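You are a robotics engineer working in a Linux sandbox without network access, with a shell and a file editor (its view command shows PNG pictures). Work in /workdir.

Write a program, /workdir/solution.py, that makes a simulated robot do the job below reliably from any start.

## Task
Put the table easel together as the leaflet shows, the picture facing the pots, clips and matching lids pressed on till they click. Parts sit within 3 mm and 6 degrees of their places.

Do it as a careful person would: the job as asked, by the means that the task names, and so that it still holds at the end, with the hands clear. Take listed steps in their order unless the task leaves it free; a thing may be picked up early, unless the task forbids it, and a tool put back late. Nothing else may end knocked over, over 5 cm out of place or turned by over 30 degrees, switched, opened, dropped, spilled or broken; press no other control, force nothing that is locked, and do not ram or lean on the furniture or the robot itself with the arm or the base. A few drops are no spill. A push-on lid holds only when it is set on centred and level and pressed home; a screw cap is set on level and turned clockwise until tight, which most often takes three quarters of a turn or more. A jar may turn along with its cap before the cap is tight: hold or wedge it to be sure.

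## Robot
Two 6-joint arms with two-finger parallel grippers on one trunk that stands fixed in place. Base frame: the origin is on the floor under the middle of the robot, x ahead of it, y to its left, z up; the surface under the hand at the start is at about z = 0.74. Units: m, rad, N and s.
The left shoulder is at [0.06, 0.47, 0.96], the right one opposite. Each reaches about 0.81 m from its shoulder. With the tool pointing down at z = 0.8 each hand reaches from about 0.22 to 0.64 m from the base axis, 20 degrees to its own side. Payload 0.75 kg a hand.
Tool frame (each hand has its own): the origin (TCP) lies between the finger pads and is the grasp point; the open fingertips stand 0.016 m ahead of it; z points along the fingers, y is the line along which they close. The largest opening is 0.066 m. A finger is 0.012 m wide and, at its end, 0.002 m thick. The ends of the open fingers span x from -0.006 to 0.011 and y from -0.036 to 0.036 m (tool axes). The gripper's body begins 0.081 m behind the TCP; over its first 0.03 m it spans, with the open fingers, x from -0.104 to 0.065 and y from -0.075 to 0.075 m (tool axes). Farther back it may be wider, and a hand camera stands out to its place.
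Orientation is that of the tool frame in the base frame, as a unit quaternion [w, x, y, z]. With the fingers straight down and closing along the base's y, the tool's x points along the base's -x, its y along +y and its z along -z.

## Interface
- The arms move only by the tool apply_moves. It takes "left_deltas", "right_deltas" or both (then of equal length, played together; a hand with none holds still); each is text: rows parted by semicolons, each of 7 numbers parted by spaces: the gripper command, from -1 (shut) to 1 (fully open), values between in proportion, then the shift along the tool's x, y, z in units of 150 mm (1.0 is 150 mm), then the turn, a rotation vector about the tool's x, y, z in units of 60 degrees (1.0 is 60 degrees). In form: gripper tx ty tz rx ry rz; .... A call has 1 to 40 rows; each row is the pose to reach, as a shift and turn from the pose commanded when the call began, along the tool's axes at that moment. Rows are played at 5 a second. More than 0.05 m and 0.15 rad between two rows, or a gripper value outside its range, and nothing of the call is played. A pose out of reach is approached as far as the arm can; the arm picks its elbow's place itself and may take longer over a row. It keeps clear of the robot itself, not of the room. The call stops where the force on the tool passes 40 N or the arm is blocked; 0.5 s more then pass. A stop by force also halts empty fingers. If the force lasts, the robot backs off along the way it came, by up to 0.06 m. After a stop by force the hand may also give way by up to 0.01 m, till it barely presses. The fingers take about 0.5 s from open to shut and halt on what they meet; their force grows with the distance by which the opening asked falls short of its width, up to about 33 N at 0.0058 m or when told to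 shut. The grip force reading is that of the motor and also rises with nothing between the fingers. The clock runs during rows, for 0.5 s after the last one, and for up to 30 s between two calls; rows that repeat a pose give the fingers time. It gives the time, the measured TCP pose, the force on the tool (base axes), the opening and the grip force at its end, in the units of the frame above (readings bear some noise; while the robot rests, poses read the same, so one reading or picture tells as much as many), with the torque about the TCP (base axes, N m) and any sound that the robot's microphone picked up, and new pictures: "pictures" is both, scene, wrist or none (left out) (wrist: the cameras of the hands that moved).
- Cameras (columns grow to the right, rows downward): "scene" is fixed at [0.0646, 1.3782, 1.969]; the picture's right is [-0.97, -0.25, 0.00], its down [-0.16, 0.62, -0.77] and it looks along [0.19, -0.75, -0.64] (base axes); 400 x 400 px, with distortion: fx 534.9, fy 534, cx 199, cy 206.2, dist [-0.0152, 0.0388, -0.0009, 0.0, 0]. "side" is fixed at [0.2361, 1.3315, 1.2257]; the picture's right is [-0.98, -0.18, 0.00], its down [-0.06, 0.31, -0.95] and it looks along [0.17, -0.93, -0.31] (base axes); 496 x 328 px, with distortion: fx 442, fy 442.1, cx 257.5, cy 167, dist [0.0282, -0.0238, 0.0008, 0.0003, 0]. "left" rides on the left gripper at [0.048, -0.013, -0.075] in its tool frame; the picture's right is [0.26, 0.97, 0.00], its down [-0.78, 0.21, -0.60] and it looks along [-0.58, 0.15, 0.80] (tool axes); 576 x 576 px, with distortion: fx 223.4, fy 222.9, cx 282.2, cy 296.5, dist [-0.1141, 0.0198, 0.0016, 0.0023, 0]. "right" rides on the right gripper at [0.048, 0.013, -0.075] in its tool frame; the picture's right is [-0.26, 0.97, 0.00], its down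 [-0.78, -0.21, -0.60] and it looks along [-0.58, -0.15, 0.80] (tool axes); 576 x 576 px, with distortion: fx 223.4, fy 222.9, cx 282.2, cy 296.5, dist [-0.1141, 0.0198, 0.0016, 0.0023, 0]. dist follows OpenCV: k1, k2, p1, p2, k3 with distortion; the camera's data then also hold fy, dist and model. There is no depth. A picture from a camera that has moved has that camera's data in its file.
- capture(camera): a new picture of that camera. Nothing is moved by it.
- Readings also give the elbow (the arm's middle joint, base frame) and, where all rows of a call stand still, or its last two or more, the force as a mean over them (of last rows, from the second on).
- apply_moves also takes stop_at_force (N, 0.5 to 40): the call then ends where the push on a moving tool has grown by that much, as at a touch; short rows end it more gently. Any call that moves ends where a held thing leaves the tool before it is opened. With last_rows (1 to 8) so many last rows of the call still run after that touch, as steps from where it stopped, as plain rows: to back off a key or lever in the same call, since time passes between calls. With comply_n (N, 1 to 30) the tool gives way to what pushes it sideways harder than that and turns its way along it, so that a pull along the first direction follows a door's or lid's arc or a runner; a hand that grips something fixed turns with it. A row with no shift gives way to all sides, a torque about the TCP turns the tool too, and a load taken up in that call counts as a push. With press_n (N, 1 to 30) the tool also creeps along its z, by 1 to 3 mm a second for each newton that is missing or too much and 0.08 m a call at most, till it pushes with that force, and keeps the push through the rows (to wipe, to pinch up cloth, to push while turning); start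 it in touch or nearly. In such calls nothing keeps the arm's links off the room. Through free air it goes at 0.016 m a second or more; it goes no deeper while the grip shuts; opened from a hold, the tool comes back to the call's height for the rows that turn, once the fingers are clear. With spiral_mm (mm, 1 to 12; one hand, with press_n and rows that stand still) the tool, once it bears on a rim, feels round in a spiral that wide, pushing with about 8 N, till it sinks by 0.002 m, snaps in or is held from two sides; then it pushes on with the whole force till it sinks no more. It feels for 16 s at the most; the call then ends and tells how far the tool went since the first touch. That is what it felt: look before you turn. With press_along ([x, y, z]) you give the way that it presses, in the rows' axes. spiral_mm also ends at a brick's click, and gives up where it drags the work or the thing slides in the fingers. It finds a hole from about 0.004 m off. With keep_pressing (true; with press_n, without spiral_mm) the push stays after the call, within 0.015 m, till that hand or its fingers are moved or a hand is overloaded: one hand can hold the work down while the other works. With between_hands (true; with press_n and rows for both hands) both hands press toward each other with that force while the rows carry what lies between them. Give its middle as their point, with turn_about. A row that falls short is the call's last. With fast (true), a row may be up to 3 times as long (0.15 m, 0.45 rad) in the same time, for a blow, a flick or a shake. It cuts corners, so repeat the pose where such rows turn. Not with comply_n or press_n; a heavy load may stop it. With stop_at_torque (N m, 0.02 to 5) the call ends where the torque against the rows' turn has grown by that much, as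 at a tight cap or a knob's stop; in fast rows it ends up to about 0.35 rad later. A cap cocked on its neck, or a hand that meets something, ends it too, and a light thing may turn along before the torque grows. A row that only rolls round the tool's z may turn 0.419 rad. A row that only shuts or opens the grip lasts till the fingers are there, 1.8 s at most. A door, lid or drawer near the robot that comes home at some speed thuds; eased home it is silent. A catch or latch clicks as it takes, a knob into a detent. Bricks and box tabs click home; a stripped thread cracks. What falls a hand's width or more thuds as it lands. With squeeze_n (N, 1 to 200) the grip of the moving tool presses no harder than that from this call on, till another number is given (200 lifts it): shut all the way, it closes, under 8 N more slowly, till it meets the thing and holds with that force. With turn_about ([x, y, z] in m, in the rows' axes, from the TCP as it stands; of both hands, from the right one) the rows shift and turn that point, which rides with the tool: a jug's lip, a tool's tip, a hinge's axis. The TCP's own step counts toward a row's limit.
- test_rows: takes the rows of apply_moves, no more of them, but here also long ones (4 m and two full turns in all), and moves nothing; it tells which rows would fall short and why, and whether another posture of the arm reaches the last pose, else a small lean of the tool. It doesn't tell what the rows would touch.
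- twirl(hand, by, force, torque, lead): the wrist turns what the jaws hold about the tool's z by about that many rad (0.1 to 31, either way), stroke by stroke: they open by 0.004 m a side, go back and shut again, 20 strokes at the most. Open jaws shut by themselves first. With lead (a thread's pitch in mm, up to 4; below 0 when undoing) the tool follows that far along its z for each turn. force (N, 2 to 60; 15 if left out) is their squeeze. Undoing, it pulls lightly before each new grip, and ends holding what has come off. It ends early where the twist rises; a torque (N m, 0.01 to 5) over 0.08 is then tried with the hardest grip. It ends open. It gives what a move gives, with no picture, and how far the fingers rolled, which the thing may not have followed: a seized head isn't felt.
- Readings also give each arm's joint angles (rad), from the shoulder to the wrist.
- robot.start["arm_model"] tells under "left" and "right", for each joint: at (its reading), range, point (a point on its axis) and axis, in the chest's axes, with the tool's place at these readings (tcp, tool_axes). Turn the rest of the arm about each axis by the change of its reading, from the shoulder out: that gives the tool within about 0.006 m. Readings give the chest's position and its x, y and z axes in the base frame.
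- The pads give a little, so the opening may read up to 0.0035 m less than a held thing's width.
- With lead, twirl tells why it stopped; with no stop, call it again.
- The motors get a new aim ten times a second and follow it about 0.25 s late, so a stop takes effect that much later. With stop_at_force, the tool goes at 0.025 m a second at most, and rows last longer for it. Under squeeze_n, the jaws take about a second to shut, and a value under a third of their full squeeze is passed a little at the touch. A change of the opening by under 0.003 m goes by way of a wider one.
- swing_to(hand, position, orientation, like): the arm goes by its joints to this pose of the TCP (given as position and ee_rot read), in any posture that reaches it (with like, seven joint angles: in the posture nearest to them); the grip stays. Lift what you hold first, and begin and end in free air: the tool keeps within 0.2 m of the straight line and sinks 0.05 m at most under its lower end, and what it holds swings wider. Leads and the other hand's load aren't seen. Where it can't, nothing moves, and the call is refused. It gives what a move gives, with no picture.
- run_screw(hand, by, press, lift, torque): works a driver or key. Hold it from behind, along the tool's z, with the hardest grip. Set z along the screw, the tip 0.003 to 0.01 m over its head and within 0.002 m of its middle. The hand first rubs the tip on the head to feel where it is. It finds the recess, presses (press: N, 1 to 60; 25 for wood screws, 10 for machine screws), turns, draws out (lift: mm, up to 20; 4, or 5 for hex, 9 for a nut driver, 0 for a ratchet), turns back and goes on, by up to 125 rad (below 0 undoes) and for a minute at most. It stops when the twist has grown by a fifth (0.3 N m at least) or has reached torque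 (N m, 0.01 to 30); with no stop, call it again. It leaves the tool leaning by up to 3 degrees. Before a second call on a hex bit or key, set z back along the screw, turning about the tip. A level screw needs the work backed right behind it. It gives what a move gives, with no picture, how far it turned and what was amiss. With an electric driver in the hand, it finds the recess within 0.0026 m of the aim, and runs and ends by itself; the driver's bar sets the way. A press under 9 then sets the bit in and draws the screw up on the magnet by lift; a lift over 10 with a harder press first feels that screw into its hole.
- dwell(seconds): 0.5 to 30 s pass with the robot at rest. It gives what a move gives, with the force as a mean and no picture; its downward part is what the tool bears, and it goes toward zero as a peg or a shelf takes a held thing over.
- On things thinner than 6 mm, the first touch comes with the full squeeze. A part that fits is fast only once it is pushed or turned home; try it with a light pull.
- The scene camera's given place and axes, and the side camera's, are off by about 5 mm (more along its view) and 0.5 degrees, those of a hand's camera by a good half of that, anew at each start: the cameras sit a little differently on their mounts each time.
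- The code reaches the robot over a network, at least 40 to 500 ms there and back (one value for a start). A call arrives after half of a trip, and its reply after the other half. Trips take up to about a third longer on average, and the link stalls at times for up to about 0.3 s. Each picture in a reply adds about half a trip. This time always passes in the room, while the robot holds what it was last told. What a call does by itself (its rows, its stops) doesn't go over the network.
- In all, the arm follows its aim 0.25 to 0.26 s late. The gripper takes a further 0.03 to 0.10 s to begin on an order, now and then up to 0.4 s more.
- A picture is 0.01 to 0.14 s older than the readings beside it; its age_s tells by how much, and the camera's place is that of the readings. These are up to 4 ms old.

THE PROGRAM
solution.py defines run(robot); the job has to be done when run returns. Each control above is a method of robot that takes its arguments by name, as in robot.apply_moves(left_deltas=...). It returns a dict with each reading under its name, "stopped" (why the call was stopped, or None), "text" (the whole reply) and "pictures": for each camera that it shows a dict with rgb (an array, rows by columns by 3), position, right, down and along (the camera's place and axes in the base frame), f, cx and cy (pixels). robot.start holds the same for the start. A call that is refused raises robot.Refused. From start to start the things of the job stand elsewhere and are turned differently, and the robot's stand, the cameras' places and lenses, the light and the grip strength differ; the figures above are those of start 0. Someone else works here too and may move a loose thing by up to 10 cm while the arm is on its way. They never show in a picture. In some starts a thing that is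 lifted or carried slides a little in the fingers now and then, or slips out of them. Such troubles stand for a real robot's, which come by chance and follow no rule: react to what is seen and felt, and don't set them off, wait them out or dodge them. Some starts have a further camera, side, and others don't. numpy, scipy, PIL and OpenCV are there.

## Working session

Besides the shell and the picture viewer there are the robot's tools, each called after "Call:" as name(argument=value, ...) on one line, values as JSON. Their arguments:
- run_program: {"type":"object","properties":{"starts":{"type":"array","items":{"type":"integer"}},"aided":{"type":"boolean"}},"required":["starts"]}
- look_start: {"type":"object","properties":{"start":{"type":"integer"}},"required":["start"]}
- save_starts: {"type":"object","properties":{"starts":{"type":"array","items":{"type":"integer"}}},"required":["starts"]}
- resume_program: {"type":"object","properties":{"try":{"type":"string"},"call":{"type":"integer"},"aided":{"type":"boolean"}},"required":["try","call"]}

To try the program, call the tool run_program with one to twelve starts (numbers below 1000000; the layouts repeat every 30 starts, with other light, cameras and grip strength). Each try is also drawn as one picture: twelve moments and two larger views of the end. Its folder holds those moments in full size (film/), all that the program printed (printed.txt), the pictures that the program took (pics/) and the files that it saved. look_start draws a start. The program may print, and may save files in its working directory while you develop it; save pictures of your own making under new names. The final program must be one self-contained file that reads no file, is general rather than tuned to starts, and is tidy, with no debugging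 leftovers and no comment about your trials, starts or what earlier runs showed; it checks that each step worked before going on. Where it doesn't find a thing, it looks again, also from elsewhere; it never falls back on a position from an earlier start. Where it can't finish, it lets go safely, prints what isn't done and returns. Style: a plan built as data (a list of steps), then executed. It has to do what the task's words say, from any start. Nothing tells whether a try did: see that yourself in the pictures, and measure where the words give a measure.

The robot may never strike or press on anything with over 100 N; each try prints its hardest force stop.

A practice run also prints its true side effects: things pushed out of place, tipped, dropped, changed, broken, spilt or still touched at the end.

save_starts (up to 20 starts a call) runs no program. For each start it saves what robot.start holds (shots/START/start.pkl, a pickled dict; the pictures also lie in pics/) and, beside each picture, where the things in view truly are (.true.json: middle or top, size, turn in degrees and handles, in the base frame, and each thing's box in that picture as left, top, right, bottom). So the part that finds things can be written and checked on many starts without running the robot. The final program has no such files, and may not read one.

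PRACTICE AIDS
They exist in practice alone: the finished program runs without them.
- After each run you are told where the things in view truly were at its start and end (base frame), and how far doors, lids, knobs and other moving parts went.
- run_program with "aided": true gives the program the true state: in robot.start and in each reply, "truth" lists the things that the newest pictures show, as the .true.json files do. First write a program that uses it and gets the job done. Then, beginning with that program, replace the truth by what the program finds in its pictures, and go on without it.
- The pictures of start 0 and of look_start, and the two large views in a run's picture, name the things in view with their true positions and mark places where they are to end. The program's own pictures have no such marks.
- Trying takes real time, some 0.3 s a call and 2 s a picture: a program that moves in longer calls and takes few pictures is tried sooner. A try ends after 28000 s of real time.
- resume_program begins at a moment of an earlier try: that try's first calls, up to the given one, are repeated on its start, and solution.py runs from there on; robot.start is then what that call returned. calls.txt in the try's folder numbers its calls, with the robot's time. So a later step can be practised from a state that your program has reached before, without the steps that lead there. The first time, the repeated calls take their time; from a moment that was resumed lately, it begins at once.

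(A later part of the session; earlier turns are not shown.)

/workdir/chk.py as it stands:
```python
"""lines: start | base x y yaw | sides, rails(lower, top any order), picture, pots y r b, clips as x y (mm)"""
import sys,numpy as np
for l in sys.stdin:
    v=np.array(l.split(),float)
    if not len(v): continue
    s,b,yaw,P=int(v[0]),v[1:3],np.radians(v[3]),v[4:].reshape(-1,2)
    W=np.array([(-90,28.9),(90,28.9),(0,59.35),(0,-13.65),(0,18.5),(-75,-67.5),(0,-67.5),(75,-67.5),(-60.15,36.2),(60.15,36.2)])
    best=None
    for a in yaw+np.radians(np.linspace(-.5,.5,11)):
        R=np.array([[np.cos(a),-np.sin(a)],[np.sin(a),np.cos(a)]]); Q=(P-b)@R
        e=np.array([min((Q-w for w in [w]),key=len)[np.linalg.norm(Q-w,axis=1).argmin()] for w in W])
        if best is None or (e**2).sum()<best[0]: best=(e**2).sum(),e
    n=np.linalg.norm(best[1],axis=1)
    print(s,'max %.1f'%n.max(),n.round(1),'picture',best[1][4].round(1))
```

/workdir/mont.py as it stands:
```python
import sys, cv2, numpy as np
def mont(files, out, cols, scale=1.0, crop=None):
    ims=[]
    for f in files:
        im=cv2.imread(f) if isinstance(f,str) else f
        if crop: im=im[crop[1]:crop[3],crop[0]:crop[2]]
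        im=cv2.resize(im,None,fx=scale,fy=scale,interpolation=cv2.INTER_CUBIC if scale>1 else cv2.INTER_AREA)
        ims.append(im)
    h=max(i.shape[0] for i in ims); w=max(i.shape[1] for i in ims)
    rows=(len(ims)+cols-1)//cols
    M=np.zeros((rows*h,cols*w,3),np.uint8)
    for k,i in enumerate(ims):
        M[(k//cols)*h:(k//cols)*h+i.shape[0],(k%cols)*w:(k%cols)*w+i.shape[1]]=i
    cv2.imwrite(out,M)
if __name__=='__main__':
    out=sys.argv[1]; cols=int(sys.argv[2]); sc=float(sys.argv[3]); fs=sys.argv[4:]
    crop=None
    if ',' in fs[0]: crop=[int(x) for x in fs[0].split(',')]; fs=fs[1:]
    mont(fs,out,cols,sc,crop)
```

Call:
run_program(starts=[88,89,90,91,92,93,94,95,96,97,98,99])

```text
start 88: the program ran to its end; ended at 701 s after 419 calls; force stops 0; side effects: none; picture: runs/062_start88/film.png
truly, at the start (base frame, m): easel base middle [0.411, -0.05, 0.75], turned -97.0 degrees; green easel side middle [0.427, -0.26, 0.833], turned -81.0 degrees; green easel side middle [0.438, -0.329, 0.833], turned -81.0 degrees; orange cross rail middle [0.309, 0.327, 0.764], turned -5.0 degrees; orange cross rail middle [0.544, 0.361, 0.757], turned 102.0 degrees; picture board middle [0.49, 0.308, 0.828], turned -92.0 degrees; yellow paint pot middle [0.247, -0.381, 0.762], turned -55.0 degrees; red paint pot middle [0.222, -0.099, 0.762], turned -165.0 degrees; brown paint pot middle [0.212, -0.262, 0.762], turned -119.0 degrees; black picture clip middle [0.321, 0.179, 0.755], turned -65.0 degrees; black picture clip middle [0.573, 0.167, 0.755], turned -145.0 degrees; yellow pot lid middle [0.231, 0.052, 0.746], turned -41.0 degrees; red pot lid middle [0.225, -0.183, 0.746], turned -66.0 degrees; brown pot lid middle [0.314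, -0.42, 0.746], turned 95.0 degrees; slotted block middle [0.443, -0.292, 0.755], turned -81.0 degrees; easel leaflet middle [0.679, -0.136, 0.873], turned -99.0 degrees
truly, at the end (base frame, m): easel base middle [0.412, 0.023, 0.75], turned -59.0 degrees; green easel side middle [0.39, 0.115, 0.823], turned -59.0 degrees; green easel side middle [0.484, -0.039, 0.823], turned -59.0 degrees; orange cross rail middle [0.463, 0.054, 0.895], turned 122.0 degrees; orange cross rail middle [0.4, 0.016, 0.779], turned -59.0 degrees; picture board middle [0.427, 0.034, 0.856], turned -59.0 degrees; yellow paint pot middle [0.315, 0.051, 0.768], turned -54.0 degrees; red paint pot middle [0.354, -0.012, 0.768], turned -61.0 degrees; brown paint pot middle [0.394, -0.077, 0.768], turned 20.0 degrees; black picture clip middle [0.411, 0.095, 0.922], turned -58.0 degrees; black picture clip middle [0.473, -0.008, 0.922], turned 122.0 degrees; yellow pot lid middle [0.315, 0.051, 0.789], turned -100.0 degrees; red pot lid middle [0.354, -0.012, 0.789], turned 39.0 degrees; brown pot lid middle [0.394, -0.077, 0.789], turned -159.0 degrees; slotted rest middle [0.438, 0.31, 0.753], turned -92.0 degrees; slotted block middle [0.443, -0.292, 0.755], turned -81.0 degrees
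The easel is put together.

start 89: the program ran to its end; ended at 662 s after 420 calls; force stops 0; side effects: none; picture: runs/062_start89/film.png
truly, at the start (base frame, m): easel base middle [0.519, -0.136, 0.75], turned 1.0 degrees; green easel side middle [0.5, -0.301, 0.833], turned -93.0 degrees; green easel side middle [0.497, -0.371, 0.833], turned -93.0 degrees; orange cross rail middle [0.263, 0.158, 0.757], turned 96.0 degrees; orange cross rail middle [0.271, -0.077, 0.757], turned 88.0 degrees; picture board middle [0.443, 0.206, 0.828], turned -100.0 degrees; yellow paint pot middle [0.629, -0.396, 0.762], turned -145.0 degrees; red paint pot middle [0.296, -0.234, 0.762], turned 178.0 degrees; brown paint pot middle [0.352, -0.457, 0.762], turned -169.0 degrees; black picture clip middle [0.342, 0.379, 0.755], turned -36.0 degrees; black picture clip middle [0.364, 0.039, 0.755], turned 49.0 degrees; yellow pot lid middle [0.574, -0.512, 0.746], turned 1.0 degrees; red pot lid middle [0.458, -0.586, 0.746], turned 136.0 degrees; brown pot lid middle [0.349, -0.353, 0.746], turned 145.0 degrees; slotted block middle [0.51, -0.336, 0.755], turned -93.0 degrees; slotted rest middle [0.392, 0.215, 0.753], turned -100.0 degrees
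truly, at the end (base frame, m): easel base middle [0.442, -0.04, 0.75], turned -10.0 degrees; green easel side middle [0.359, 0.005, 0.823], turned -10.0 degrees; green easel side middle [0.536, -0.028, 0.823], turned -10.0 degrees; orange cross rail middle [0.452, 0.018, 0.895], turned -10.0 degrees; orange cross rail middle [0.44, -0.053, 0.779], turned -10.0 degrees; picture board middle [0.445, -0.022, 0.856], turned -10.0 degrees; yellow paint pot middle [0.357, -0.093, 0.768], turned -89.0 degrees; red paint pot middle [0.43, -0.107, 0.768], turned 127.0 degrees; brown paint pot middle [0.504, -0.119, 0.768], turned -137.0 degrees; black picture clip middle [0.389, 0.006, 0.922], turned 169.0 degrees; black picture clip middle [0.507, -0.015, 0.922], turned -9.0 degrees; yellow pot lid middle [0.357, -0.093, 0.789], turned 6.0 degrees; red pot lid middle [0.43, -0.107, 0.789], turned 155.0 degrees; brown pot lid middle [0.504, -0.119, 0.789], turned 166.0 degrees; slotted block middle [0.509, -0.336, 0.755], turned -93.0 degrees; slotted rest middle [0.392, 0.216, 0.753], turned -100.0 degrees
The easel is put together.

start 90: the program ran to its end; ended at 671 s after 426 calls; force stops 0; side effects: none; picture: runs/062_start90/film.png
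truly, at the start (base frame, m): easel base middle [0.438, 0.041, 0.75], turned -92.0 degrees; green easel side middle [0.505, -0.204, 0.833], turned -89.0 degrees; green easel side middle [0.506, -0.274, 0.833], turned -89.0 degrees; orange cross rail middle [0.29, 0.259, 0.757], turned -85.0 degrees; orange cross rail middle [0.551, 0.375, 0.757], turned 119.0 degrees; picture board middle [0.511, 0.344, 0.828], turned -73.0 degrees; yellow paint pot middle [0.671, -0.292, 0.762], turned 22.0 degrees; red paint pot middle [0.412, -0.136, 0.762], turned 108.0 degrees; brown paint pot middle [0.389, -0.249, 0.762], turned -18.0 degrees; black picture clip middle [0.615, 0.216, 0.755], turned -111.0 degrees; black picture clip middle [0.372, 0.461, 0.755], turned -168.0 degrees; yellow pot lid middle [0.221, 0.157, 0.746], turned -146.0 degrees; red pot lid middle [0.267, 0.013, 0.746], turned 0.0 degrees; brown pot lid middle [0.28, -0.119, 0.746], turned -168.0 degrees; slotted rest middle [0.461, 0.329, 0.753], turned -73.0 degrees; slotted block middle [0.517, -0.239, 0.755], turned -89.0 degrees
truly, at the end (base frame, m): easel base middle [0.419, 0.059, 0.75], turned -44.0 degrees; green easel side middle [0.375, 0.142, 0.823], turned -44.0 degrees; green easel side middle [0.505, 0.018, 0.823], turned -44.0 degrees; orange cross rail middle [0.46, 0.102, 0.895], turned 136.0 degrees; orange cross rail middle [0.411, 0.05, 0.779], turned -44.0 degrees; picture board middle [0.434, 0.071, 0.856], turned -44.0 degrees; yellow paint pot middle [0.319, 0.061, 0.768], turned 80.0 degrees; red paint pot middle [0.372, 0.01, 0.768], turned 170.0 degrees; brown paint pot middle [0.427, -0.043, 0.768], turned -39.0 degrees; black picture clip middle [0.49, 0.043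, 0.922], turned 136.0 degrees; black picture clip middle [0.403, 0.126, 0.922], turned 137.0 degrees; yellow pot lid middle [0.319, 0.061, 0.789], turned -173.0 degrees; red pot lid middle [0.372, 0.01, 0.789], turned 47.0 degrees; brown pot lid middle [0.427, -0.043, 0.789], turned 134.0 degrees; slotted rest middle [0.461, 0.329, 0.753], turned -73.0 degrees; slotted block middle [0.517, -0.239, 0.755], turned -89.0 degrees
The easel is put together.

start 91: the program ran to its end; ended at 691 s after 465 calls; force stops 0; side effects: none; picture: runs/062_start91/film.png
truly, at the start (base frame, m): easel base middle [0.511, 0.129, 0.75], turned -7.0 degrees; green easel side middle [0.676, -0.102, 0.833], turned -83.0 degrees; green easel side middle [0.685, -0.172, 0.833], turned -83.0 degrees; orange cross rail middle [0.52, 0.433, 0.771], turned -90.0 degrees; orange cross rail middle [0.468, 0.433, 0.771], turned -90.0 degrees; picture board middle [0.572, 0.432, 0.828], turned -90.0 degrees; yellow paint pot middle [0.426, -0.071, 0.762], turned 140.0 degrees; red paint pot middle [0.538, -0.036, 0.762], turned -142.0 degrees; brown paint pot middle [0.389, -0.205, 0.762], turned -90.0 degrees; black picture clip middle [0.652, 0.278, 0.755], turned 6.0 degrees; black picture clip middle [0.34, 0.344, 0.755], turned -109.0 degrees; yellow pot lid middle [0.355, -0.033, 0.746], turned 86.0 degrees; red pot lid middle [0.456, -0.211, 0.746], turned 125.0 degrees; brown pot lid middle [0.496, -0.326, 0.746], turned -82.0 degrees; slotted rest middle [0.52, 0.433, 0.753], turned -90.0 degrees
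truly, at the end (base frame, m): easel base middle [0.47, 0.069, 0.75], turned -35.0 degrees; green easel side middle [0.56, 0.041, 0.823], turned -35.0 degrees; green easel side middle [0.413, 0.145, 0.823], turned -35.0 degrees; orange cross rail middle [0.462, 0.058, 0.779], turned 145.0 degrees; orange cross rail middle [0.504, 0.118, 0.895], turned 145.0 degrees; picture board middle [0.481, 0.085, 0.856], turned -35.0 degrees; yellow paint pot middle [0.37, 0.058, 0.768], turned -164.0 degrees; red paint pot middle [0.431, 0.014, 0.768], turned -127.0 degrees; brown paint pot middle [0.493, -0.03, 0.768], turned -91.0 degrees; black picture clip middle [0.54, 0.065, 0.922], turned -36.0 degrees; black picture clip middle [0.442, 0.134, 0.922], turned 145.0 degrees; yellow pot lid middle [0.37, 0.058, 0.789], turned 152.0 degrees; red pot lid middle [0.431, 0.014, 0.789], turned -74.0 degrees; brown pot lid middle [0.493, -0.03, 0.789], turned -72.0 degrees; slotted rest middle [0.52, 0.433, 0.753], turned -90.0 degrees
the yellow lid is not in its place
The easel is put together.

start 92: the program ran to its end; ended at 740 s after 449 calls; force stops 0; side effects: none; picture: runs/062_start92/film.png
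truly, at the start (base frame, m): easel base middle [0.604, -0.042, 0.75], turned -101.0 degrees; green easel side middle [0.572, -0.275, 0.833], turned -72.0 degrees; green easel side middle [0.594, -0.341, 0.833], turned -72.0 degrees; orange cross rail middle [0.547, 0.151, 0.744], turned 19.0 degrees; orange cross rail middle [0.473, 0.341, 0.757], turned 93.0 degrees; picture board middle [0.67, 0.291, 0.828], turned -77.0 degrees; yellow paint pot middle [0.465, -0.395, 0.762], turned 88.0 degrees; red paint pot middle [0.455, -0.257, 0.762], turned -170.0 degrees; brown paint pot middle [0.713, -0.283, 0.762], turned 2.0 degrees; black picture clip middle [0.378, 0.038, 0.755], turned 141.0 degrees; black picture clip middle [0.365, 0.154, 0.755], turned 84.0 degrees; yellow pot lid middle [0.427, -0.096, 0.746], turned -104.0 degrees; red pot lid middle [0.402, -0.451, 0.746], turned 77.0 degrees; brown pot lid middle [0.388, -0.343, 0.746], turned 55.0 degrees; slotted block middle [0.593, -0.305, 0.755], turned -72.0 degrees; slotted rest middle [0.619, 0.279, 0.753], turned -77.0 degrees
truly, at the end (base frame, m): easel base middle [0.425, -0.086, 0.75], turned -80.0 degrees; green easel side middle [0.468, -0.169, 0.823], turned -81.0 degrees; green easel side middle [0.438, 0.008, 0.823], turned -81.0 degrees; orange cross rail middle [0.412, -0.087, 0.779], turned 100.0 degrees; orange cross rail middle [0.484, -0.076, 0.895], turned 100.0 degrees; picture board middle [0.443, -0.082, 0.856], turned -80.0 degrees; yellow paint pot middle [0.346, -0.022, 0.768], turned 141.0 degrees; red paint pot middle [0.357, -0.096, 0.768], turned -114.0 degrees; brown paint pot middle [0.371, -0.17, 0.768], turned -46.0 degrees; black picture clip middle [0.471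, -0.138, 0.922], turned 100.0 degrees; black picture clip middle [0.451, -0.019, 0.922], turned 99.0 degrees; yellow pot lid middle [0.346, -0.022, 0.789], turned -55.0 degrees; red pot lid middle [0.357, -0.096, 0.789], turned 177.0 degrees; brown pot lid middle [0.371, -0.17, 0.789], turned 140.0 degrees; slotted block middle [0.593, -0.305, 0.755], turned -72.0 degrees
the rail is not in its place
The easel is put together.

start 93: the program ran to its end; ended at 785 s after 433 calls; force stops 0; side effects: none; picture: runs/062_start93/film.png
truly, at the start (base frame, m): easel base middle [0.548, -0.072, 0.75], turned 169.0 degrees; green easel side middle [0.443, -0.395, 0.833], turned -80.0 degrees; green easel side middle [0.456, -0.464, 0.833], turned -80.0 degrees; orange cross rail middle [0.334, 0.307, 0.757], turned 78.0 degrees; orange cross rail middle [0.432, 0.231, 0.771], turned -112.0 degrees; picture board middle [0.529, 0.193, 0.828], turned -112.0 degrees; yellow paint pot middle [0.308, -0.35, 0.762], turned 30.0 degrees; red paint pot middle [0.526, -0.268, 0.762], turned -172.0 degrees; brown paint pot middle [0.389, -0.289, 0.762], turned -54.0 degrees; black picture clip middle [0.321, 0.053, 0.755], turned 118.0 degrees; black picture clip middle [0.346, 0.123, 0.755], turned 115.0 degrees; yellow pot lid middle [0.6, -0.305, 0.746], turned 49.0 degrees; red pot lid middle [0.342, -0.215, 0.746], turned 88.0 degrees; brown pot lid middle [0.357, -0.131, 0.746], turned 70.0 degrees; slotted rest middle [0.481, 0.212, 0.753], turned -112.0 degrees; slotted block middle [0.46, -0.427, 0.755], turned -80.0 degrees
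truly, at the end (base frame, m): easel base middle [0.396, -0.114, 0.75], turned -82.0 degrees; green easel side middle [0.437, -0.199, 0.823], turned -82.0 degrees; green easel side middle [0.412, -0.02, 0.823], turned -82.0 degrees; orange cross rail middle [0.382, -0.116, 0.779], turned 98.0 degrees; orange cross rail middle [0.455, -0.105, 0.895], turned -82.0 degrees; picture board middle [0.414, -0.11, 0.856], turned -82.0 degrees; yellow paint pot middle [0.319, -0.048, 0.768], turned 112.0 degrees; red paint pot middle [0.328, -0.123, 0.768], turned -71.0 degrees; brown paint pot middle [0.34, -0.197, 0.768], turned 74.0 degrees; black picture clip middle [0.44, -0.167, 0.922], turned 98.0 degrees; black picture clip middle [0.423, -0.048, 0.922], turned 98.0 degrees; yellow pot lid middle [0.319, -0.048, 0.789], turned 84.0 degrees; red pot lid middle [0.328, -0.123, 0.789], turned 125.0 degrees; brown pot lid middle [0.34, -0.197, 0.789], turned 169.0 degrees; slotted block middle [0.46, -0.427, 0.755], turned -80.0 degrees; slotted rest middle [0.481, 0.212, 0.753], turned -112.0 degrees
The easel is put together.

start 94: the program ran to its end; ended at 630 s after 398 calls; force stops 0; side effects: none; picture: runs/062_start94/film.png
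truly, at the start (base frame, m): easel base middle [0.523, 0.04, 0.75], turned 3.0 degrees; green easel side middle [0.48, -0.25, 0.833], turned -93.0 degrees; green easel side middle [0.477, -0.32, 0.833], turned -93.0 degrees; orange cross rail middle [0.467, 0.303, 0.771], turned -88.0 degrees; orange cross rail middle [0.247, 0.215, 0.757], turned -88.0 degrees; picture board middle [0.519, 0.305, 0.828], turned -88.0 degrees; yellow paint pot middle [0.362, -0.306, 0.762], turned -34.0 degrees; red paint pot middle [0.32, -0.126, 0.762], turned -27.0 degrees; brown paint pot middle [0.613, -0.184, 0.762], turned 69.0 degrees; black picture clip middle [0.329, 0.315, 0.755], turned 55.0 degrees; black picture clip middle [0.577, 0.299, 0.755], turned 179.0 degrees; yellow pot lid middle [0.634, -0.319, 0.746], turned -61.0 degrees; red pot lid middle [0.465, -0.132, 0.746], turned -145.0 degrees; brown pot lid middle [0.271, -0.229, 0.746], turned 66.0 degrees; slotted rest middle [0.467, 0.303, 0.753], turned -88.0 degrees; slotted block middle [0.489, -0.285, 0.755], turned -93.0 degrees
truly, at the end (base frame, m): easel base middle [0.461, 0.035, 0.75], turned -27.0 degrees; green easel side middle [0.394, 0.102, 0.823], turned -26.0 degrees; green easel side middle [0.554, 0.021, 0.823], turned -26.0 degrees; orange cross rail middle [0.456, 0.023, 0.779], turned 153.0 degrees; orange cross rail middle [0.488, 0.089, 0.895], turned -27.0 degrees; picture board middle [0.47, 0.052, 0.856], turned -27.0 degrees; yellow paint pot middle [0.364, 0.01, 0.768], turned 43.0 degrees; red paint pot middle [0.431, -0.024, 0.768], turned -80.0 degrees; brown paint pot middle [0.498, -0.06, 0.768], turned 75.0 degrees; black picture clip middle [0.424, 0.095, 0.922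], turned -26.0 degrees; black picture clip middle [0.531, 0.041, 0.922], turned 153.0 degrees; yellow pot lid middle [0.364, 0.01, 0.789], turned 32.0 degrees; red pot lid middle [0.431, -0.024, 0.789], turned -172.0 degrees; brown pot lid middle [0.498, -0.06, 0.789], turned 41.0 degrees; slotted rest middle [0.469, 0.303, 0.753], turned -88.0 degrees; slotted block middle [0.489, -0.285, 0.755], turned -92.0 degrees
The easel is put together.

start 95: the program ran to its end; ended at 731 s after 403 calls; force stops 0; side effects: none; picture: runs/062_start95/film.png
truly, at the start (base frame, m): easel base middle [0.37, 0.073, 0.75], turned -102.0 degrees; green easel side middle [0.442, -0.203, 0.833], turned -89.0 degrees; green easel side middle [0.444, -0.273, 0.833], turned -89.0 degrees; orange cross rail middle [0.354, 0.383, 0.757], turned 97.0 degrees; orange cross rail middle [0.613, 0.156, 0.757], turned 88.0 degrees; picture board middle [0.511, 0.367, 0.828], turned -75.0 degrees; yellow paint pot middle [0.552, 0.057, 0.762], turned -102.0 degrees; red paint pot middle [0.31, -0.13, 0.762], turned -25.0 degrees; brown paint pot middle [0.244, -0.147, 0.762], turned -77.0 degrees; black picture clip middle [0.294, 0.276, 0.755], turned -42.0 degrees; black picture clip middle [0.259, 0.409, 0.755], turned 54.0 degrees; yellow pot lid middle [0.363, -0.358, 0.746], turned 120.0 degrees; red pot lid middle [0.394, -0.471, 0.746], turned -138.0 degrees; brown pot lid middle [0.275, -0.231, 0.746], turned -124.0 degrees; slotted rest middle [0.461, 0.354, 0.753], turned -75.0 degrees; slotted block middle [0.454, -0.238, 0.755], turned -89.0 degrees
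truly, at the end (base frame, m): easel base middle [0.369, 0.047, 0.75], turned -54.0 degrees; green easel side middle [0.34, 0.137, 0.823], turned -54.0 degrees; green easel side middle [0.447, -0.008, 0.823], turned -54.0 degrees; orange cross rail middle [0.417, 0.083, 0.895], turned -54.0 degrees; orange cross rail middle [0.359, 0.039, 0.779], turned 126.0 degrees; picture board middle [0.385, 0.059, 0.856], turned -54.0 degrees; yellow paint pot middle [0.271, 0.068, 0.768], turned 49.0 degrees; red paint pot middle [0.315, 0.008, 0.768], turned 47.0 degrees; brown paint pot middle [0.36, -0.053, 0.768], turned -130.0 degrees; black picture clip middle [0.434, 0.021, 0.922], turned -53.0 degrees; black picture clip middle [0.363, 0.118, 0.922], turned -53.0 degrees; yellow pot lid middle [0.271, 0.068, 0.789], turned -175.0 degrees; red pot lid middle [0.315, 0.008, 0.789], turned -12.0 degrees; brown pot lid middle [0.36, -0.053, 0.789], turned -180.0 degrees; slotted rest middle [0.461, 0.354, 0.753], turned -75.0 degrees; slotted block middle [0.453, -0.238, 0.755], turned -89.0 degrees
The easel is put together.

start 96: the program ran to its end; ended at 743 s after 439 calls; force stops 0; side effects: none; picture: runs/062_start96/film.png
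truly, at the start (base frame, m): easel base middle [0.525, -0.004, 0.75], turned -180.0 degrees; green easel side middle [0.48, -0.225, 0.833], turned -114.0 degrees; green easel side middle [0.451, -0.289, 0.833], turned -114.0 degrees; orange cross rail middle [0.556, 0.264, 0.771], turned -107.0 degrees; orange cross rail middle [0.329, 0.301, 0.757], turned -83.0 degrees; picture board middle [0.605, 0.249, 0.828], turned -107.0 degrees; yellow paint pot middle [0.457, -0.533, 0.762], turned -121.0 degrees; red paint pot middle [0.628, -0.206, 0.762], turned -25.0 degrees; brown paint pot middle [0.651, -0.271, 0.762], turned 1.0 degrees; black picture clip middle [0.432, 0.239, 0.755], turned -61.0 degrees; black picture clip middle [0.316, 0.097, 0.755], turned 106.0 degrees; yellow pot lid middle [0.341, -0.328, 0.746], turned -168.0 degrees; red pot lid middle [0.325, -0.415, 0.746], turned 141.0 degrees; brown pot lid middle [0.325, -0.106, 0.746], turned 35.0 degrees; slotted rest middle [0.556, 0.264, 0.753], turned -107.0 degrees; slotted block middle [0.476, -0.261, 0.755], turned -114.0 degrees
truly, at the end (base frame, m): easel base middle [0.409, 0.026, 0.75], turned -57.0 degrees; green easel side middle [0.384, 0.118, 0.823], turned -57.0 degrees; green easel side middle [0.482, -0.033, 0.823], turned -57.0 degrees; orange cross rail middle [0.397, 0.019, 0.779], turned 123.0 degrees; orange cross rail middle [0.459, 0.059, 0.895], turned 123.0 degrees; picture board middle [0.424, 0.037, 0.856], turned -57.0 degrees; yellow paint pot middle [0.311, 0.053, 0.768], turned -31.0 degrees; red paint pot middle [0.352, -0.009, 0.768], turned 44.0 degrees; brown paint pot middle [0.393, -0.073, 0.768], turned 37.0 degrees; black picture clip middle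 [0.407, 0.097, 0.922], turned -56.0 degrees; black picture clip middle [0.472, -0.004, 0.922], turned -57.0 degrees; yellow pot lid middle [0.311, 0.053, 0.789], turned -120.0 degrees; red pot lid middle [0.352, -0.009, 0.789], turned -111.0 degrees; brown pot lid middle [0.393, -0.073, 0.789], turned 113.0 degrees; slotted block middle [0.476, -0.261, 0.755], turned -114.0 degrees; slotted rest middle [0.55, 0.266, 0.753], turned -107.0 degrees
The easel is put together.

start 97: the program ran to its end; ended at 667 s after 445 calls; force stops 0; side effects: none; picture: runs/062_start97/film.png
truly, at the start (base frame, m): easel base middle [0.569, -0.004, 0.75], turned 179.0 degrees; green easel side middle [0.497, -0.254, 0.833], turned -86.0 degrees; green easel side middle [0.502, -0.324, 0.833], turned -86.0 degrees; orange cross rail middle [0.38, 0.323, 0.757], turned 122.0 degrees; orange cross rail middle [0.717, 0.314, 0.757], turned 82.0 degrees; picture board middle [0.637, 0.256, 0.828], turned -111.0 degrees; yellow paint pot middle [0.387, -0.185, 0.762], turned -105.0 degrees; red paint pot middle [0.358, -0.057, 0.762], turned 43.0 degrees; brown paint pot middle [0.302, -0.366, 0.762], turned 86.0 degrees; black picture clip middle [0.299, 0.029, 0.755], turned -127.0 degrees; black picture clip middle [0.359, 0.136, 0.755], turned 38.0 degrees; yellow pot lid middle [0.607, -0.474, 0.746], turned 48.0 degrees; red pot lid middle [0.537, -0.448, 0.746], turned 86.0 degrees; brown pot lid middle [0.5, -0.524, 0.746], turned -4.0 degrees; slotted block middle [0.511, -0.288, 0.755], turned -86.0 degrees; slotted rest middle [0.588, 0.275, 0.753], turned -111.0 degrees
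truly, at the end (base frame, m): easel base middle [0.502, 0.027, 0.75], turned -36.0 degrees; green easel side middle [0.446, 0.104, 0.823], turned -37.0 degrees; green easel side middle [0.592, -0.002, 0.823], turned -36.0 degrees; orange cross rail middle [0.537, 0.075, 0.895], turned 144.0 degrees; orange cross rail middle [0.494, 0.017, 0.779], turned 144.0 degrees; picture board middle [0.514, 0.042, 0.856], turned -36.0 degrees; yellow paint pot middle [0.401, 0.016, 0.768], turned -70.0 degrees; red paint pot middle [0.463, -0.027, 0.768], turned -25.0 degrees; brown paint pot middle [0.524, -0.072, 0.768], turned -127.0 degrees; black picture clip middle [0.476, 0.092, 0.922], turned 144.0 degrees; black picture clip middle [0.573, 0.021, 0.922], turned -36.0 degrees; yellow pot lid middle [0.401, 0.016, 0.789], turned 148.0 degrees; red pot lid middle [0.463, -0.027, 0.789], turned 79.0 degrees; brown pot lid middle [0.524, -0.072, 0.789], turned 5.0 degrees; slotted block middle [0.51, -0.288, 0.755], turned -86.0 degrees
The easel is put together.

start 98: the program ran to its end; ended at 696 s after 402 calls; force stops 0; side effects: none; picture: runs/062_start98/film.png
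truly, at the start (base frame, m): easel base middle [0.503, -0.022, 0.75], turned -94.0 degrees; green easel side middle [0.527, -0.252, 0.833], turned -116.0 degrees; green easel side middle [0.496, -0.315, 0.833], turned -116.0 degrees; orange cross rail middle [0.34, 0.259, 0.757], turned -82.0 degrees; orange cross rail middle [0.428, 0.312, 0.771], turned -77.0 degrees; picture board middle [0.53, 0.336, 0.828], turned -77.0 degrees; yellow paint pot middle [0.362, -0.28, 0.762], turned 96.0 degrees; red paint pot middle [0.662, -0.154, 0.762], turned 62.0 degrees; brown paint pot middle [0.654, -0.291, 0.762], turned -90.0 degrees; black picture clip middle [0.321, 0.04, 0.755], turned -25.0 degrees; black picture clip middle [0.302, 0.104, 0.755], turned -137.0 degrees; yellow pot lid middle [0.333, -0.043, 0.746], turned -120.0 degrees; red pot lid middle [0.346, -0.124, 0.746], turned -173.0 degrees; brown pot lid middle [0.327, -0.377, 0.746], turned 101.0 degrees; slotted block middle [0.521, -0.289, 0.755], turned -116.0 degrees; slotted rest middle [0.479, 0.324, 0.753], turned -77.0 degrees
truly, at the end (base frame, m): easel base middle [0.472, 0.033, 0.75], turned -40.0 degrees; green easel side middle [0.422, 0.113, 0.823], turned -40.0 degrees; green easel side middle [0.56, -0.002, 0.823], turned -40.0 degrees; orange cross rail middle [0.51, 0.079, 0.895], turned -40.0 degrees; orange cross rail middle [0.464, 0.023, 0.779], turned 140.0 degrees; picture board middle [0.484, 0.047, 0.856], turned -40.0 degrees; yellow paint pot middle [0.371, 0.03, 0.768], turned 139.0 degrees; red paint pot middle [0.428, -0.019, 0.768], turned 94.0 degrees; brown paint pot middle [0.487, -0.066, 0.768], turned -51.0 degrees; black picture clip middle [0.542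, 0.022, 0.922], turned 140.0 degrees; black picture clip middle [0.45, 0.099, 0.922], turned 140.0 degrees; yellow pot lid middle [0.371, 0.03, 0.789], turned -85.0 degrees; red pot lid middle [0.428, -0.019, 0.789], turned -123.0 degrees; brown pot lid middle [0.487, -0.066, 0.789], turned 120.0 degrees; slotted rest middle [0.48, 0.324, 0.753], turned -77.0 degrees; slotted block middle [0.521, -0.288, 0.755], turned -116.0 degrees
The easel is put together.

start 99: the program ran to its end; ended at 654 s after 386 calls; force stops 0; side effects: none; picture: runs/062_start99/film.png
truly, at the start (base frame, m): easel base middle [0.49, 0.068, 0.75], turned -92.0 degrees; green easel side middle [0.495, -0.194, 0.833], turned -89.0 degrees; green easel side middle [0.496, -0.264, 0.833], turned -89.0 degrees; orange cross rail middle [0.58, 0.332, 0.757], turned 93.0 degrees; orange cross rail middle [0.342, 0.237, 0.757], turned -178.0 degrees; picture board middle [0.491, 0.356, 0.828], turned -91.0 degrees; yellow paint pot middle [0.342, -0.187, 0.762], turned 105.0 degrees; red paint pot middle [0.4, -0.114, 0.762], turned 42.0 degrees; brown paint pot middle [0.712, -0.231, 0.762], turned -128.0 degrees; black picture clip middle [0.302, 0.305, 0.755], turned -55.0 degrees; black picture clip middle [0.317, 0.076, 0.755], turned 92.0 degrees; yellow pot lid middle [0.262, -0.194, 0.746], turned 99.0 degrees; red pot lid middle [0.287, -0.028, 0.746], turned 168.0 degrees; brown pot lid middle [0.515, -0.365, 0.746], turned 29.0 degrees; slotted rest middle [0.439, 0.357, 0.753], turned -91.0 degrees; slotted block middle [0.507, -0.228, 0.755], turned -89.0 degrees
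truly, at the end (base frame, m): easel base middle [0.487, 0.023, 0.75], turned -24.0 degrees; green easel side middle [0.416, 0.086, 0.823], turned -24.0 degrees; green easel side middle [0.581, 0.014, 0.823], turned -24.0 degrees; orange cross rail middle [0.482, 0.011, 0.779], turned -24.0 degrees; orange cross rail middle [0.511, 0.078, 0.895], turned -24.0 degrees; picture board middle [0.495, 0.041, 0.856], turned -24.0 degrees; yellow paint pot middle [0.391, -0.009, 0.768], turned 166.0 degrees; red paint pot middle [0.46, -0.038, 0.768], turned 7.0 degrees; brown paint pot middle [0.529, -0.068, 0.768], turned -84.0 degrees; black picture clip middle [0.447, 0.081, 0.922], turned -24.0 degrees; black picture clip middle [0.557, 0.033, 0.922], turned 156.0 degrees; yellow pot lid middle [0.391, -0.009, 0.789], turned 150.0 degrees; red pot lid middle [0.46, -0.038, 0.789], turned 114.0 degrees; brown pot lid middle [0.529, -0.068, 0.789], turned 37.0 degrees; slotted rest middle [0.439, 0.357, 0.753], turned -91.0 degrees; slotted block middle [0.507, -0.228, 0.755], turned -89.0 degrees
The easel is put together.
```

```bash
cd /workdir; python3 chk.py <<'E'
88 412 23 -59 390 115 484 -39 463 54 400 16 427 34 315 51 354 -12 394 -77 411 95 473 -8
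89 442 -40 -10 359 5 536 -28 452 18 440 -53 445 -22 357 -93 430 -107 504 -119 389 6 507 -15
90 419 59 -44 375 142 505 18 460 102 411 50 434 71 319 61 372 10 427 -43 490 43 403 126
91 470 69 -35 560 41 413 145 462 58 504 118 481 85 370 58 431 14 493 -30 540 65 442 134
92 425 -86 -80.5 468 -169 438 8 412 -87 484 -76 443 -82 346 -22 357 -96 371 -170 471 -138 451 -19
93 396 -114 -82 437 -199 412 -20 382 -116 455 -105 414 -110 319 -48 328 -123 340 -197 440 -167 423 -48
94 461 35 -27 394 102 554 21 456 23 488 89 470 52 364 10 431 -24 498 -60 424 95 531 41
95 369 47 -54 340 137 447 -8 417 83 359 39 385 59 271 68 315 8 360 -53 434 21 363 118
96 409 26 -57 384 118 482 -33 397 19 459 59 424 37 311 53 352 -9 393 -73 407 97 472 -4
97 502 27 -36 446 104 592 -2 537 75 494 17 514 42 401 16 463 -27 524 -72 476 92 573 21
98 472 33 -40 422 113 560 -2 510 79 464 23 484 47 371 30 428 -19 487 -66 542 22 450 99
99 487 23 -24 416 86 581 14 482 11 511 78 495 41 391 -9 460 -38 529 -68 447 81 557 33
E
ls runs/062_start88/film; python3 - <<'E'
import cv2,numpy as np,glob
print(cv2.imread('runs/062_start88/film.png').shape,[ (f,cv2.imread(f).shape) for f in sorted(glob.glob('runs/062_start88/film/*'))][-3:])
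E
```

```text
88 max 1.9 [0.4 0.5 0.4 0.4 1.5 0.7 0.5 0.9 1.9 1.9] picture [-1.5  0. ]
89 max 0.8 [0.8 0.6 0.7 0.6 0.3 0.8 0.6 0.7 0.4 0.6] picture [-0.2 -0.3]
90 max 2.6 [1.  1.1 0.2 1.7 2.6 1.5 0.4 1.5 2.5 2.6] picture [2.5 0.5]
91 max 1.1 [0.5 0.3 0.5 0.2 0.9 0.9 0.2 0.9 0.8 1.1] picture [-0.2  0.9]
92 max 1.8 [0.8 1.1 0.5 1.3 1.  1.2 1.8 1.1 1.7 1.4] picture [-1.  -0.1]
93 max 1.5 [0.8 0.3 0.7 0.5 1.4 1.3 1.3 0.8 1.4 1.5] picture [-1.4 -0.1]
94 max 1.3 [0.5 1.  1.1 1.2 0.8 1.3 1.3 1.1 0.6 0.9] picture [0.3 0.7]
95 max 1.5 [1.2 1.4 0.8 1.  1.5 1.1 1.1 0.9 1.2 0.9] picture [-0.2  1.5]
96 max 1.7 [0.8 0.9 0.8 0.7 1.1 0.9 1.7 0.6 0.9 0.8] picture [-1.1  0.1]
97 max 1.6 [0.8 0.4 0.2 1.1 1.2 0.7 0.9 0.9 1.6 1.1] picture [0.9 0.7]
98 max 1.2 [0.5 0.7 0.5 0.9 0.2 0.7 0.7 1.2 1.  0.7] picture [ 0.2 -0.1]
99 max 1.2 [0.6 0.4 0.7 0.7 1.2 0.3 0.9 0.8 1.1 0.9] picture [0.2 1.2]
00_0s.png
01_28s.png
02_53s.png
03_116s.png
04_154s.png
05_192s.png
06_235s.png
07_301s.png
08_373s.png
09_462s.png
10_578s.png
11_701s.png
(1000, 1280, 3) [('runs/062_start88/film/09_462s.png', (400, 640, 3)), ('runs/062_start88/film/10_578s.png', (400, 640, 3)), ('runs/062_start88/film/11_701s.png', (400, 640, 3))]
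```

View /workdir/runs/062_start91/film.png

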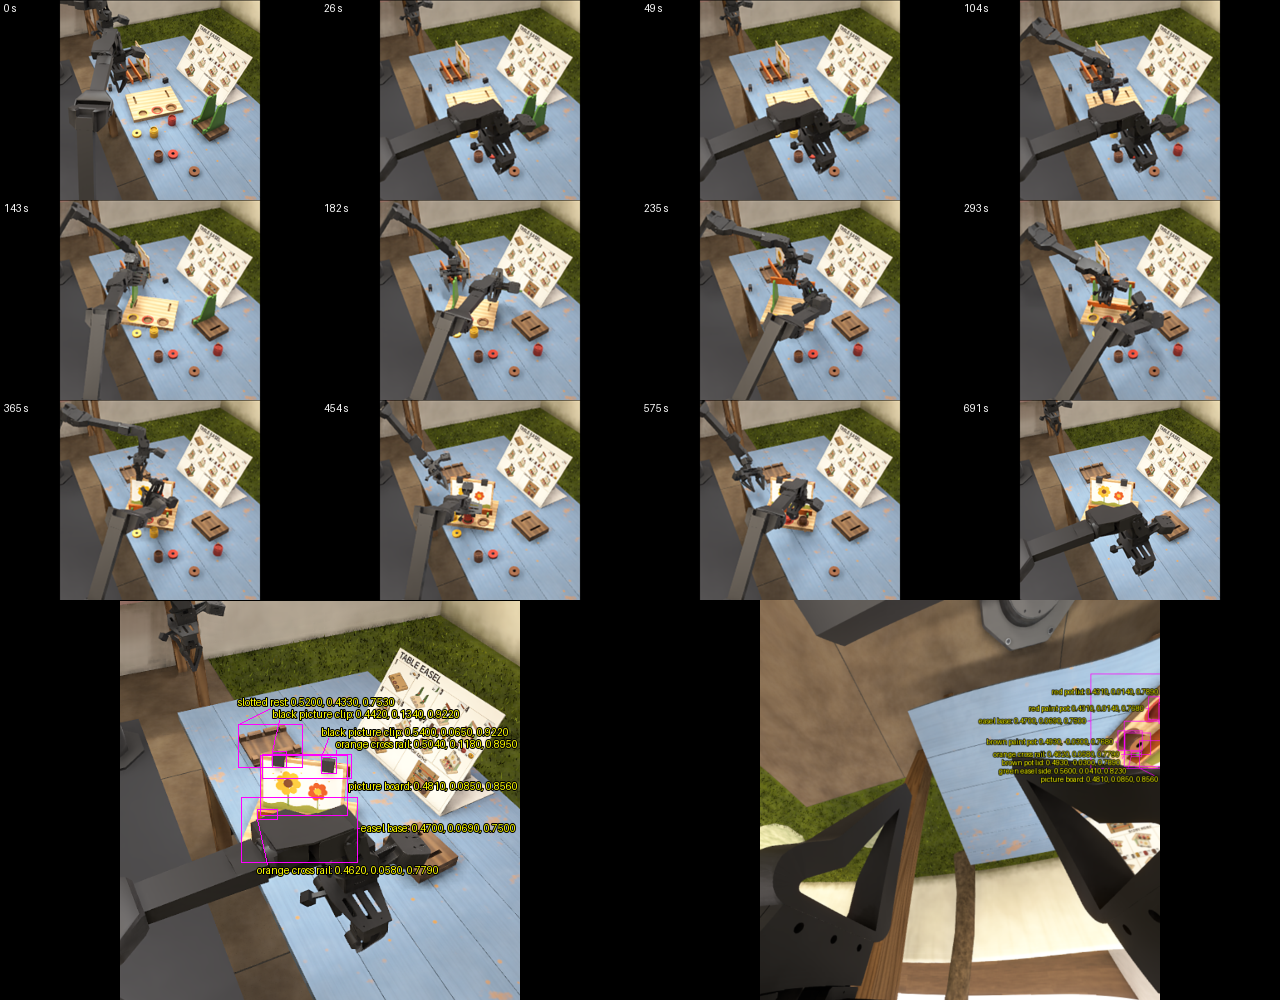

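```bash
cd /workdir; for d in runs/05[0-9]_start* runs/04[6-9]_start*; do [ -f $d/log.txt ] && { n=$(grep -c "^    face" $d/log.txt); [ $n -gt 0 ] && echo "$(basename $d): $(grep '^    face' $d/log.txt | sed 's/.*\[ *//; s/  */ /g' | cut -d' ' -f1 | tr '\n' ' ')"; }; done 2>/dev/null | column -c 200 | head -60
```

```text
bash: column: command not found
```

```bash
cd /workdir; python3 - <<'E'
import cv2,numpy as np,glob
from mont import mont
ims=[]
for s in range(88,100):
    f=sorted(glob.glob('runs/062_start%d/pics/*.png'%s))
    best=None
    for g in f[-6:]:
        im=cv2.imread(g); hsv=cv2.cvtColor(im,cv2.COLOR_BGR2HSV)
        n=((hsv[...,0]>20)&(hsv[...,0]<32)&(hsv[...,1]>150)&(hsv[...,2]>120)).sum()
        if best is None or n>best[0]: best=n,im
    im=cv2.resize(best[1],(384,384),interpolation=cv2.INTER_AREA); cv2.putText(im,str(s),(4,20),0,.7,(0,0,255),2); ims.append(im)
mont(ims,'v/a.png',4)
E
```

```text
(no output)
```

View /workdir/v/a.png

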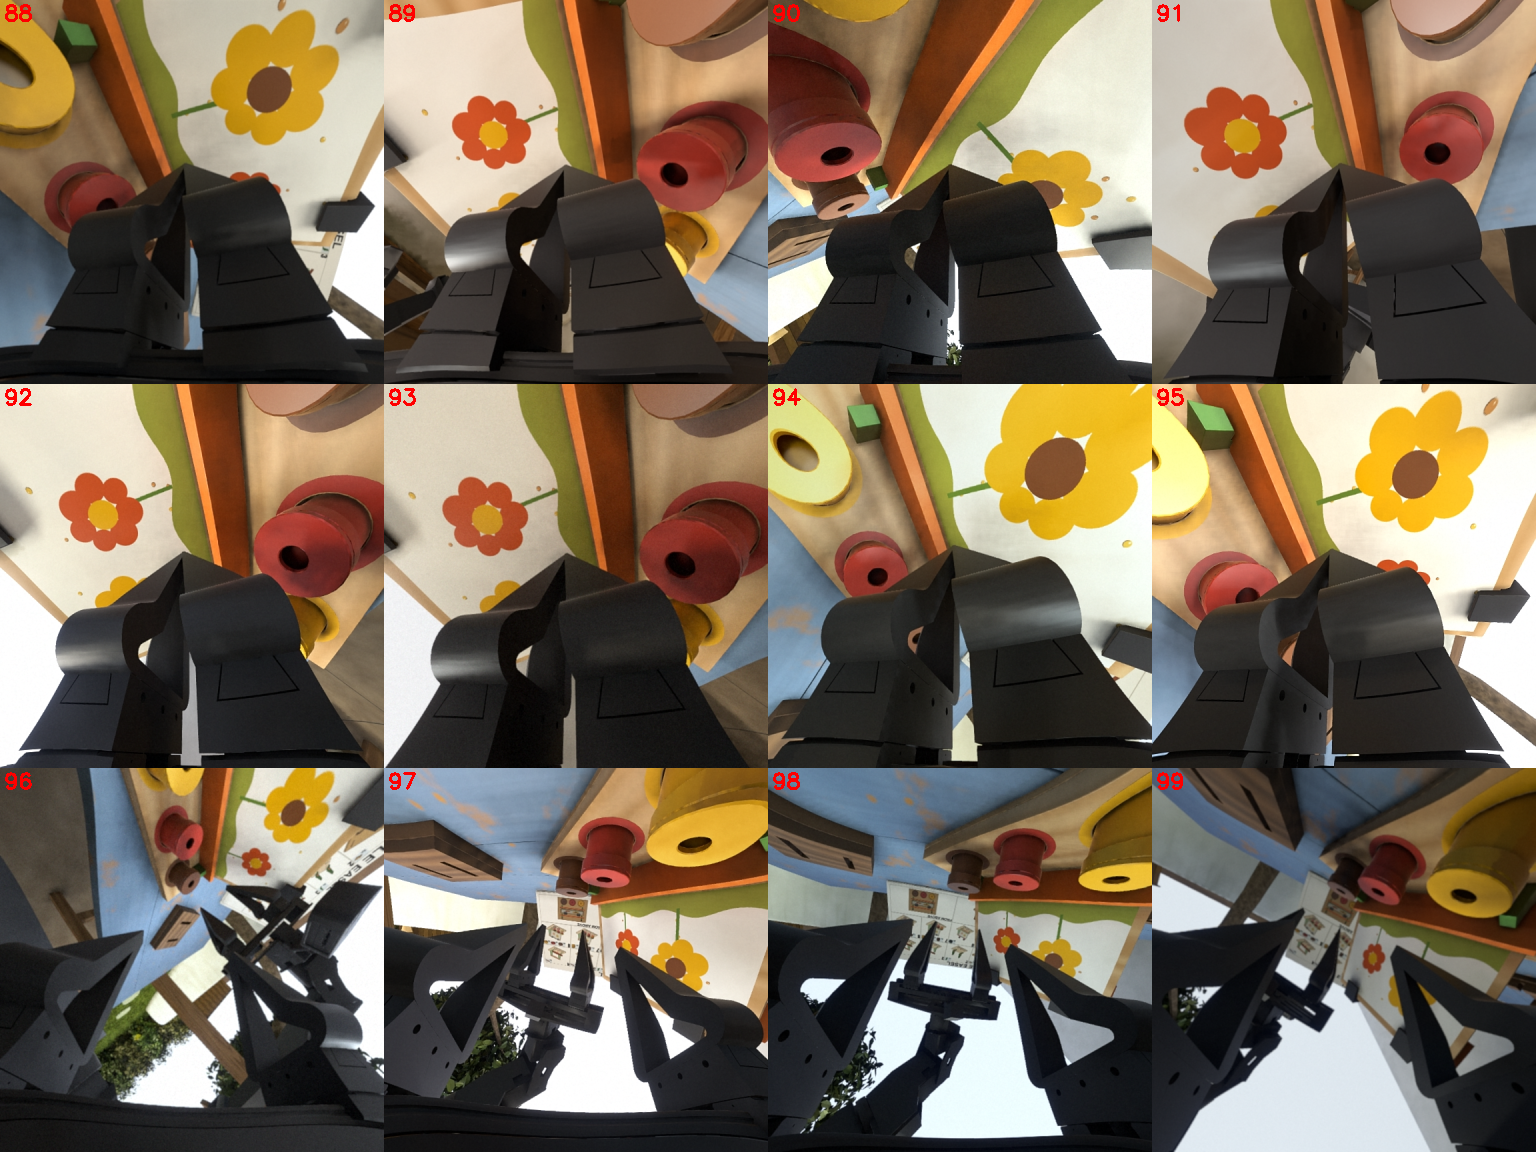

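```bash
cd /workdir; for d in runs/05[0-9]_start* runs/04[6-9]_start*; do [ -f $d/log.txt ] && { n=$(grep -c "^    face" $d/log.txt); [ $n -gt 0 ] && printf "%s: %s| " "$(basename $d | sed s/_start/-/)" "$(grep '^    face' $d/log.txt | sed 's/.*\[ *//; s/  */ /g' | cut -d' ' -f1 | tr '\n' ' ')"; }; done 2>/dev/null; echo; tail -42 runs/062_start90/calls.txt | cut -c1-110
```

```text
051-33: -2.7 -3.6 -2.6 -3.2 | 051-34: 1.3 1.2 | 051-35: 0.3 -0.3 | 051-37: 0.9 1.2 | 051-39: -0.9 -1.2 | 051-48: -0.5 -1. | 051-51: 1.4 1.2 | 051-60: 0.6 -0.2 | 051-70: -0.2 -1.2 | 052-41: -0.8 -0.2 | 052-42: -0.4 0.9 | 052-43: 1.8 1.5 | 052-47: 0.8 -0.1 | 052-50: 0.8 1.3 | 052-52: -1.4 -1.2 | 052-53: -0.1 0.3 | 052-55: 1.8 0.9 | 052-56: 0.3 -0.3 | 052-66: 2.1 -0.3 | 052-76: 1.2 2.5 0.2 | 053-54: 0.1 -0.6 | 054-8: 0.6 0.7 | 054-9: 1.2 0.8 | 056-10: 1.6 0.6 | 056-14: 2.4 -2. | 056-18: 0.6 1.4 | 056-23: 0.5 1.2 | 056-27: -0.9 -0.2 | 058-0: 1.9 1.6 | 058-12: -0.9 -0.5 | 058-19: 1.6 2. 0.6 | 058-3: -1.3 -1.7 | 059-75: 1.2 0.7 | 059-77: 0.5 0.7 | 059-78: 0. -1.3 | 059-79: 2.7 0.9 | 059-80: -0.5 -1.4 | 059-81: 2.6 0.8 | 059-82: -0.3 -1.1 | 059-83: -0.6 -0.4 | 059-84: -0.3 -1. | 059-85: 0.3 -0.7 | 059-86: -1.4 -1.8 | 059-87: -0.6 1.1 | 
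385 594.1 s apply_moves
386 595.7 s apply_moves
387 595.9 s capture
388 596.0 s capture
389 602.5 s apply_moves
390 606.1 s apply_moves
391 606.2 s capture
392 607.6 s apply_moves
393 607.7 s capture
394 609.0 s apply_moves
395 610.4 s apply_moves
396 611.6 s apply_moves
397 613.9 s apply_moves
398 614.0 s capture
399 616.1 s apply_moves
400 622.7 s apply_moves
401 622.9 s capture
402 623.1 s capture
403 624.9 s apply_moves
404 625.8 s apply_moves
405 626.8 s apply_moves
406 629.8 s apply_moves
407 630.9 s apply_moves
408 631.8 s apply_moves
409 633.1 s apply_moves
410 634.5 s apply_moves
411 634.7 s capture
412 634.9 s capture
413 639.5 s apply_moves
414 644.6 s apply_moves
415 644.8 s capture
416 651.3 s apply_moves
417 651.5 s capture
418 654.4 s apply_moves
419 655.4 s apply_moves
420 660.9 s apply_moves
421 662.2 s apply_moves
422 662.3 s capture
423 665.4 s apply_moves
424 665.5 s capture
425 665.7 s capture
426 670.7 s apply_moves
```

```bash
cd /workdir; python3 - <<'E'
import ast,re,collections
s=open('solution.py').read(); t=ast.parse(s)
words=collections.Counter(re.findall(r'[A-Za-z_][A-Za-z_0-9]*',s))
defs=[n.name for n in ast.walk(t) if isinstance(n,(ast.FunctionDef,ast.ClassDef))]+[x.id for n in t.body if isinstance(n,ast.Assign) for tt in n.targets for x in ast.walk(tt) if isinstance(x,ast.Name)]+[a.asname or a.name for n in t.body if isinstance(n,(ast.Import,ast.ImportFrom)) for a in n.names]
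print('unused:',[d for d in defs if words[d]<2])
for f in ast.walk(t):
    if isinstance(f,ast.FunctionDef):
        names=[n for n in ast.walk(f) if isinstance(n,ast.Name)]
        st={n.id for n in names if isinstance(n.ctx,ast.Store)}|{a.arg for a in f.args.args}; ld={n.id for n in names if isinstance(n.ctx,ast.Load)}
        u=st-ld-{'_','self'}
        if u: print(f.name,u)
print(max(len(l) for l in s.split('\n')))
E
grep -n -i "start [0-9]\|trial\|\brun [0-9]\|debug\|todo\|truth" solution.py; cmp solution.py sol_062.py && echo same
```

```text
unused: ['__post_init__', 'SLOPE']
guesses {'score'}
147
same
```

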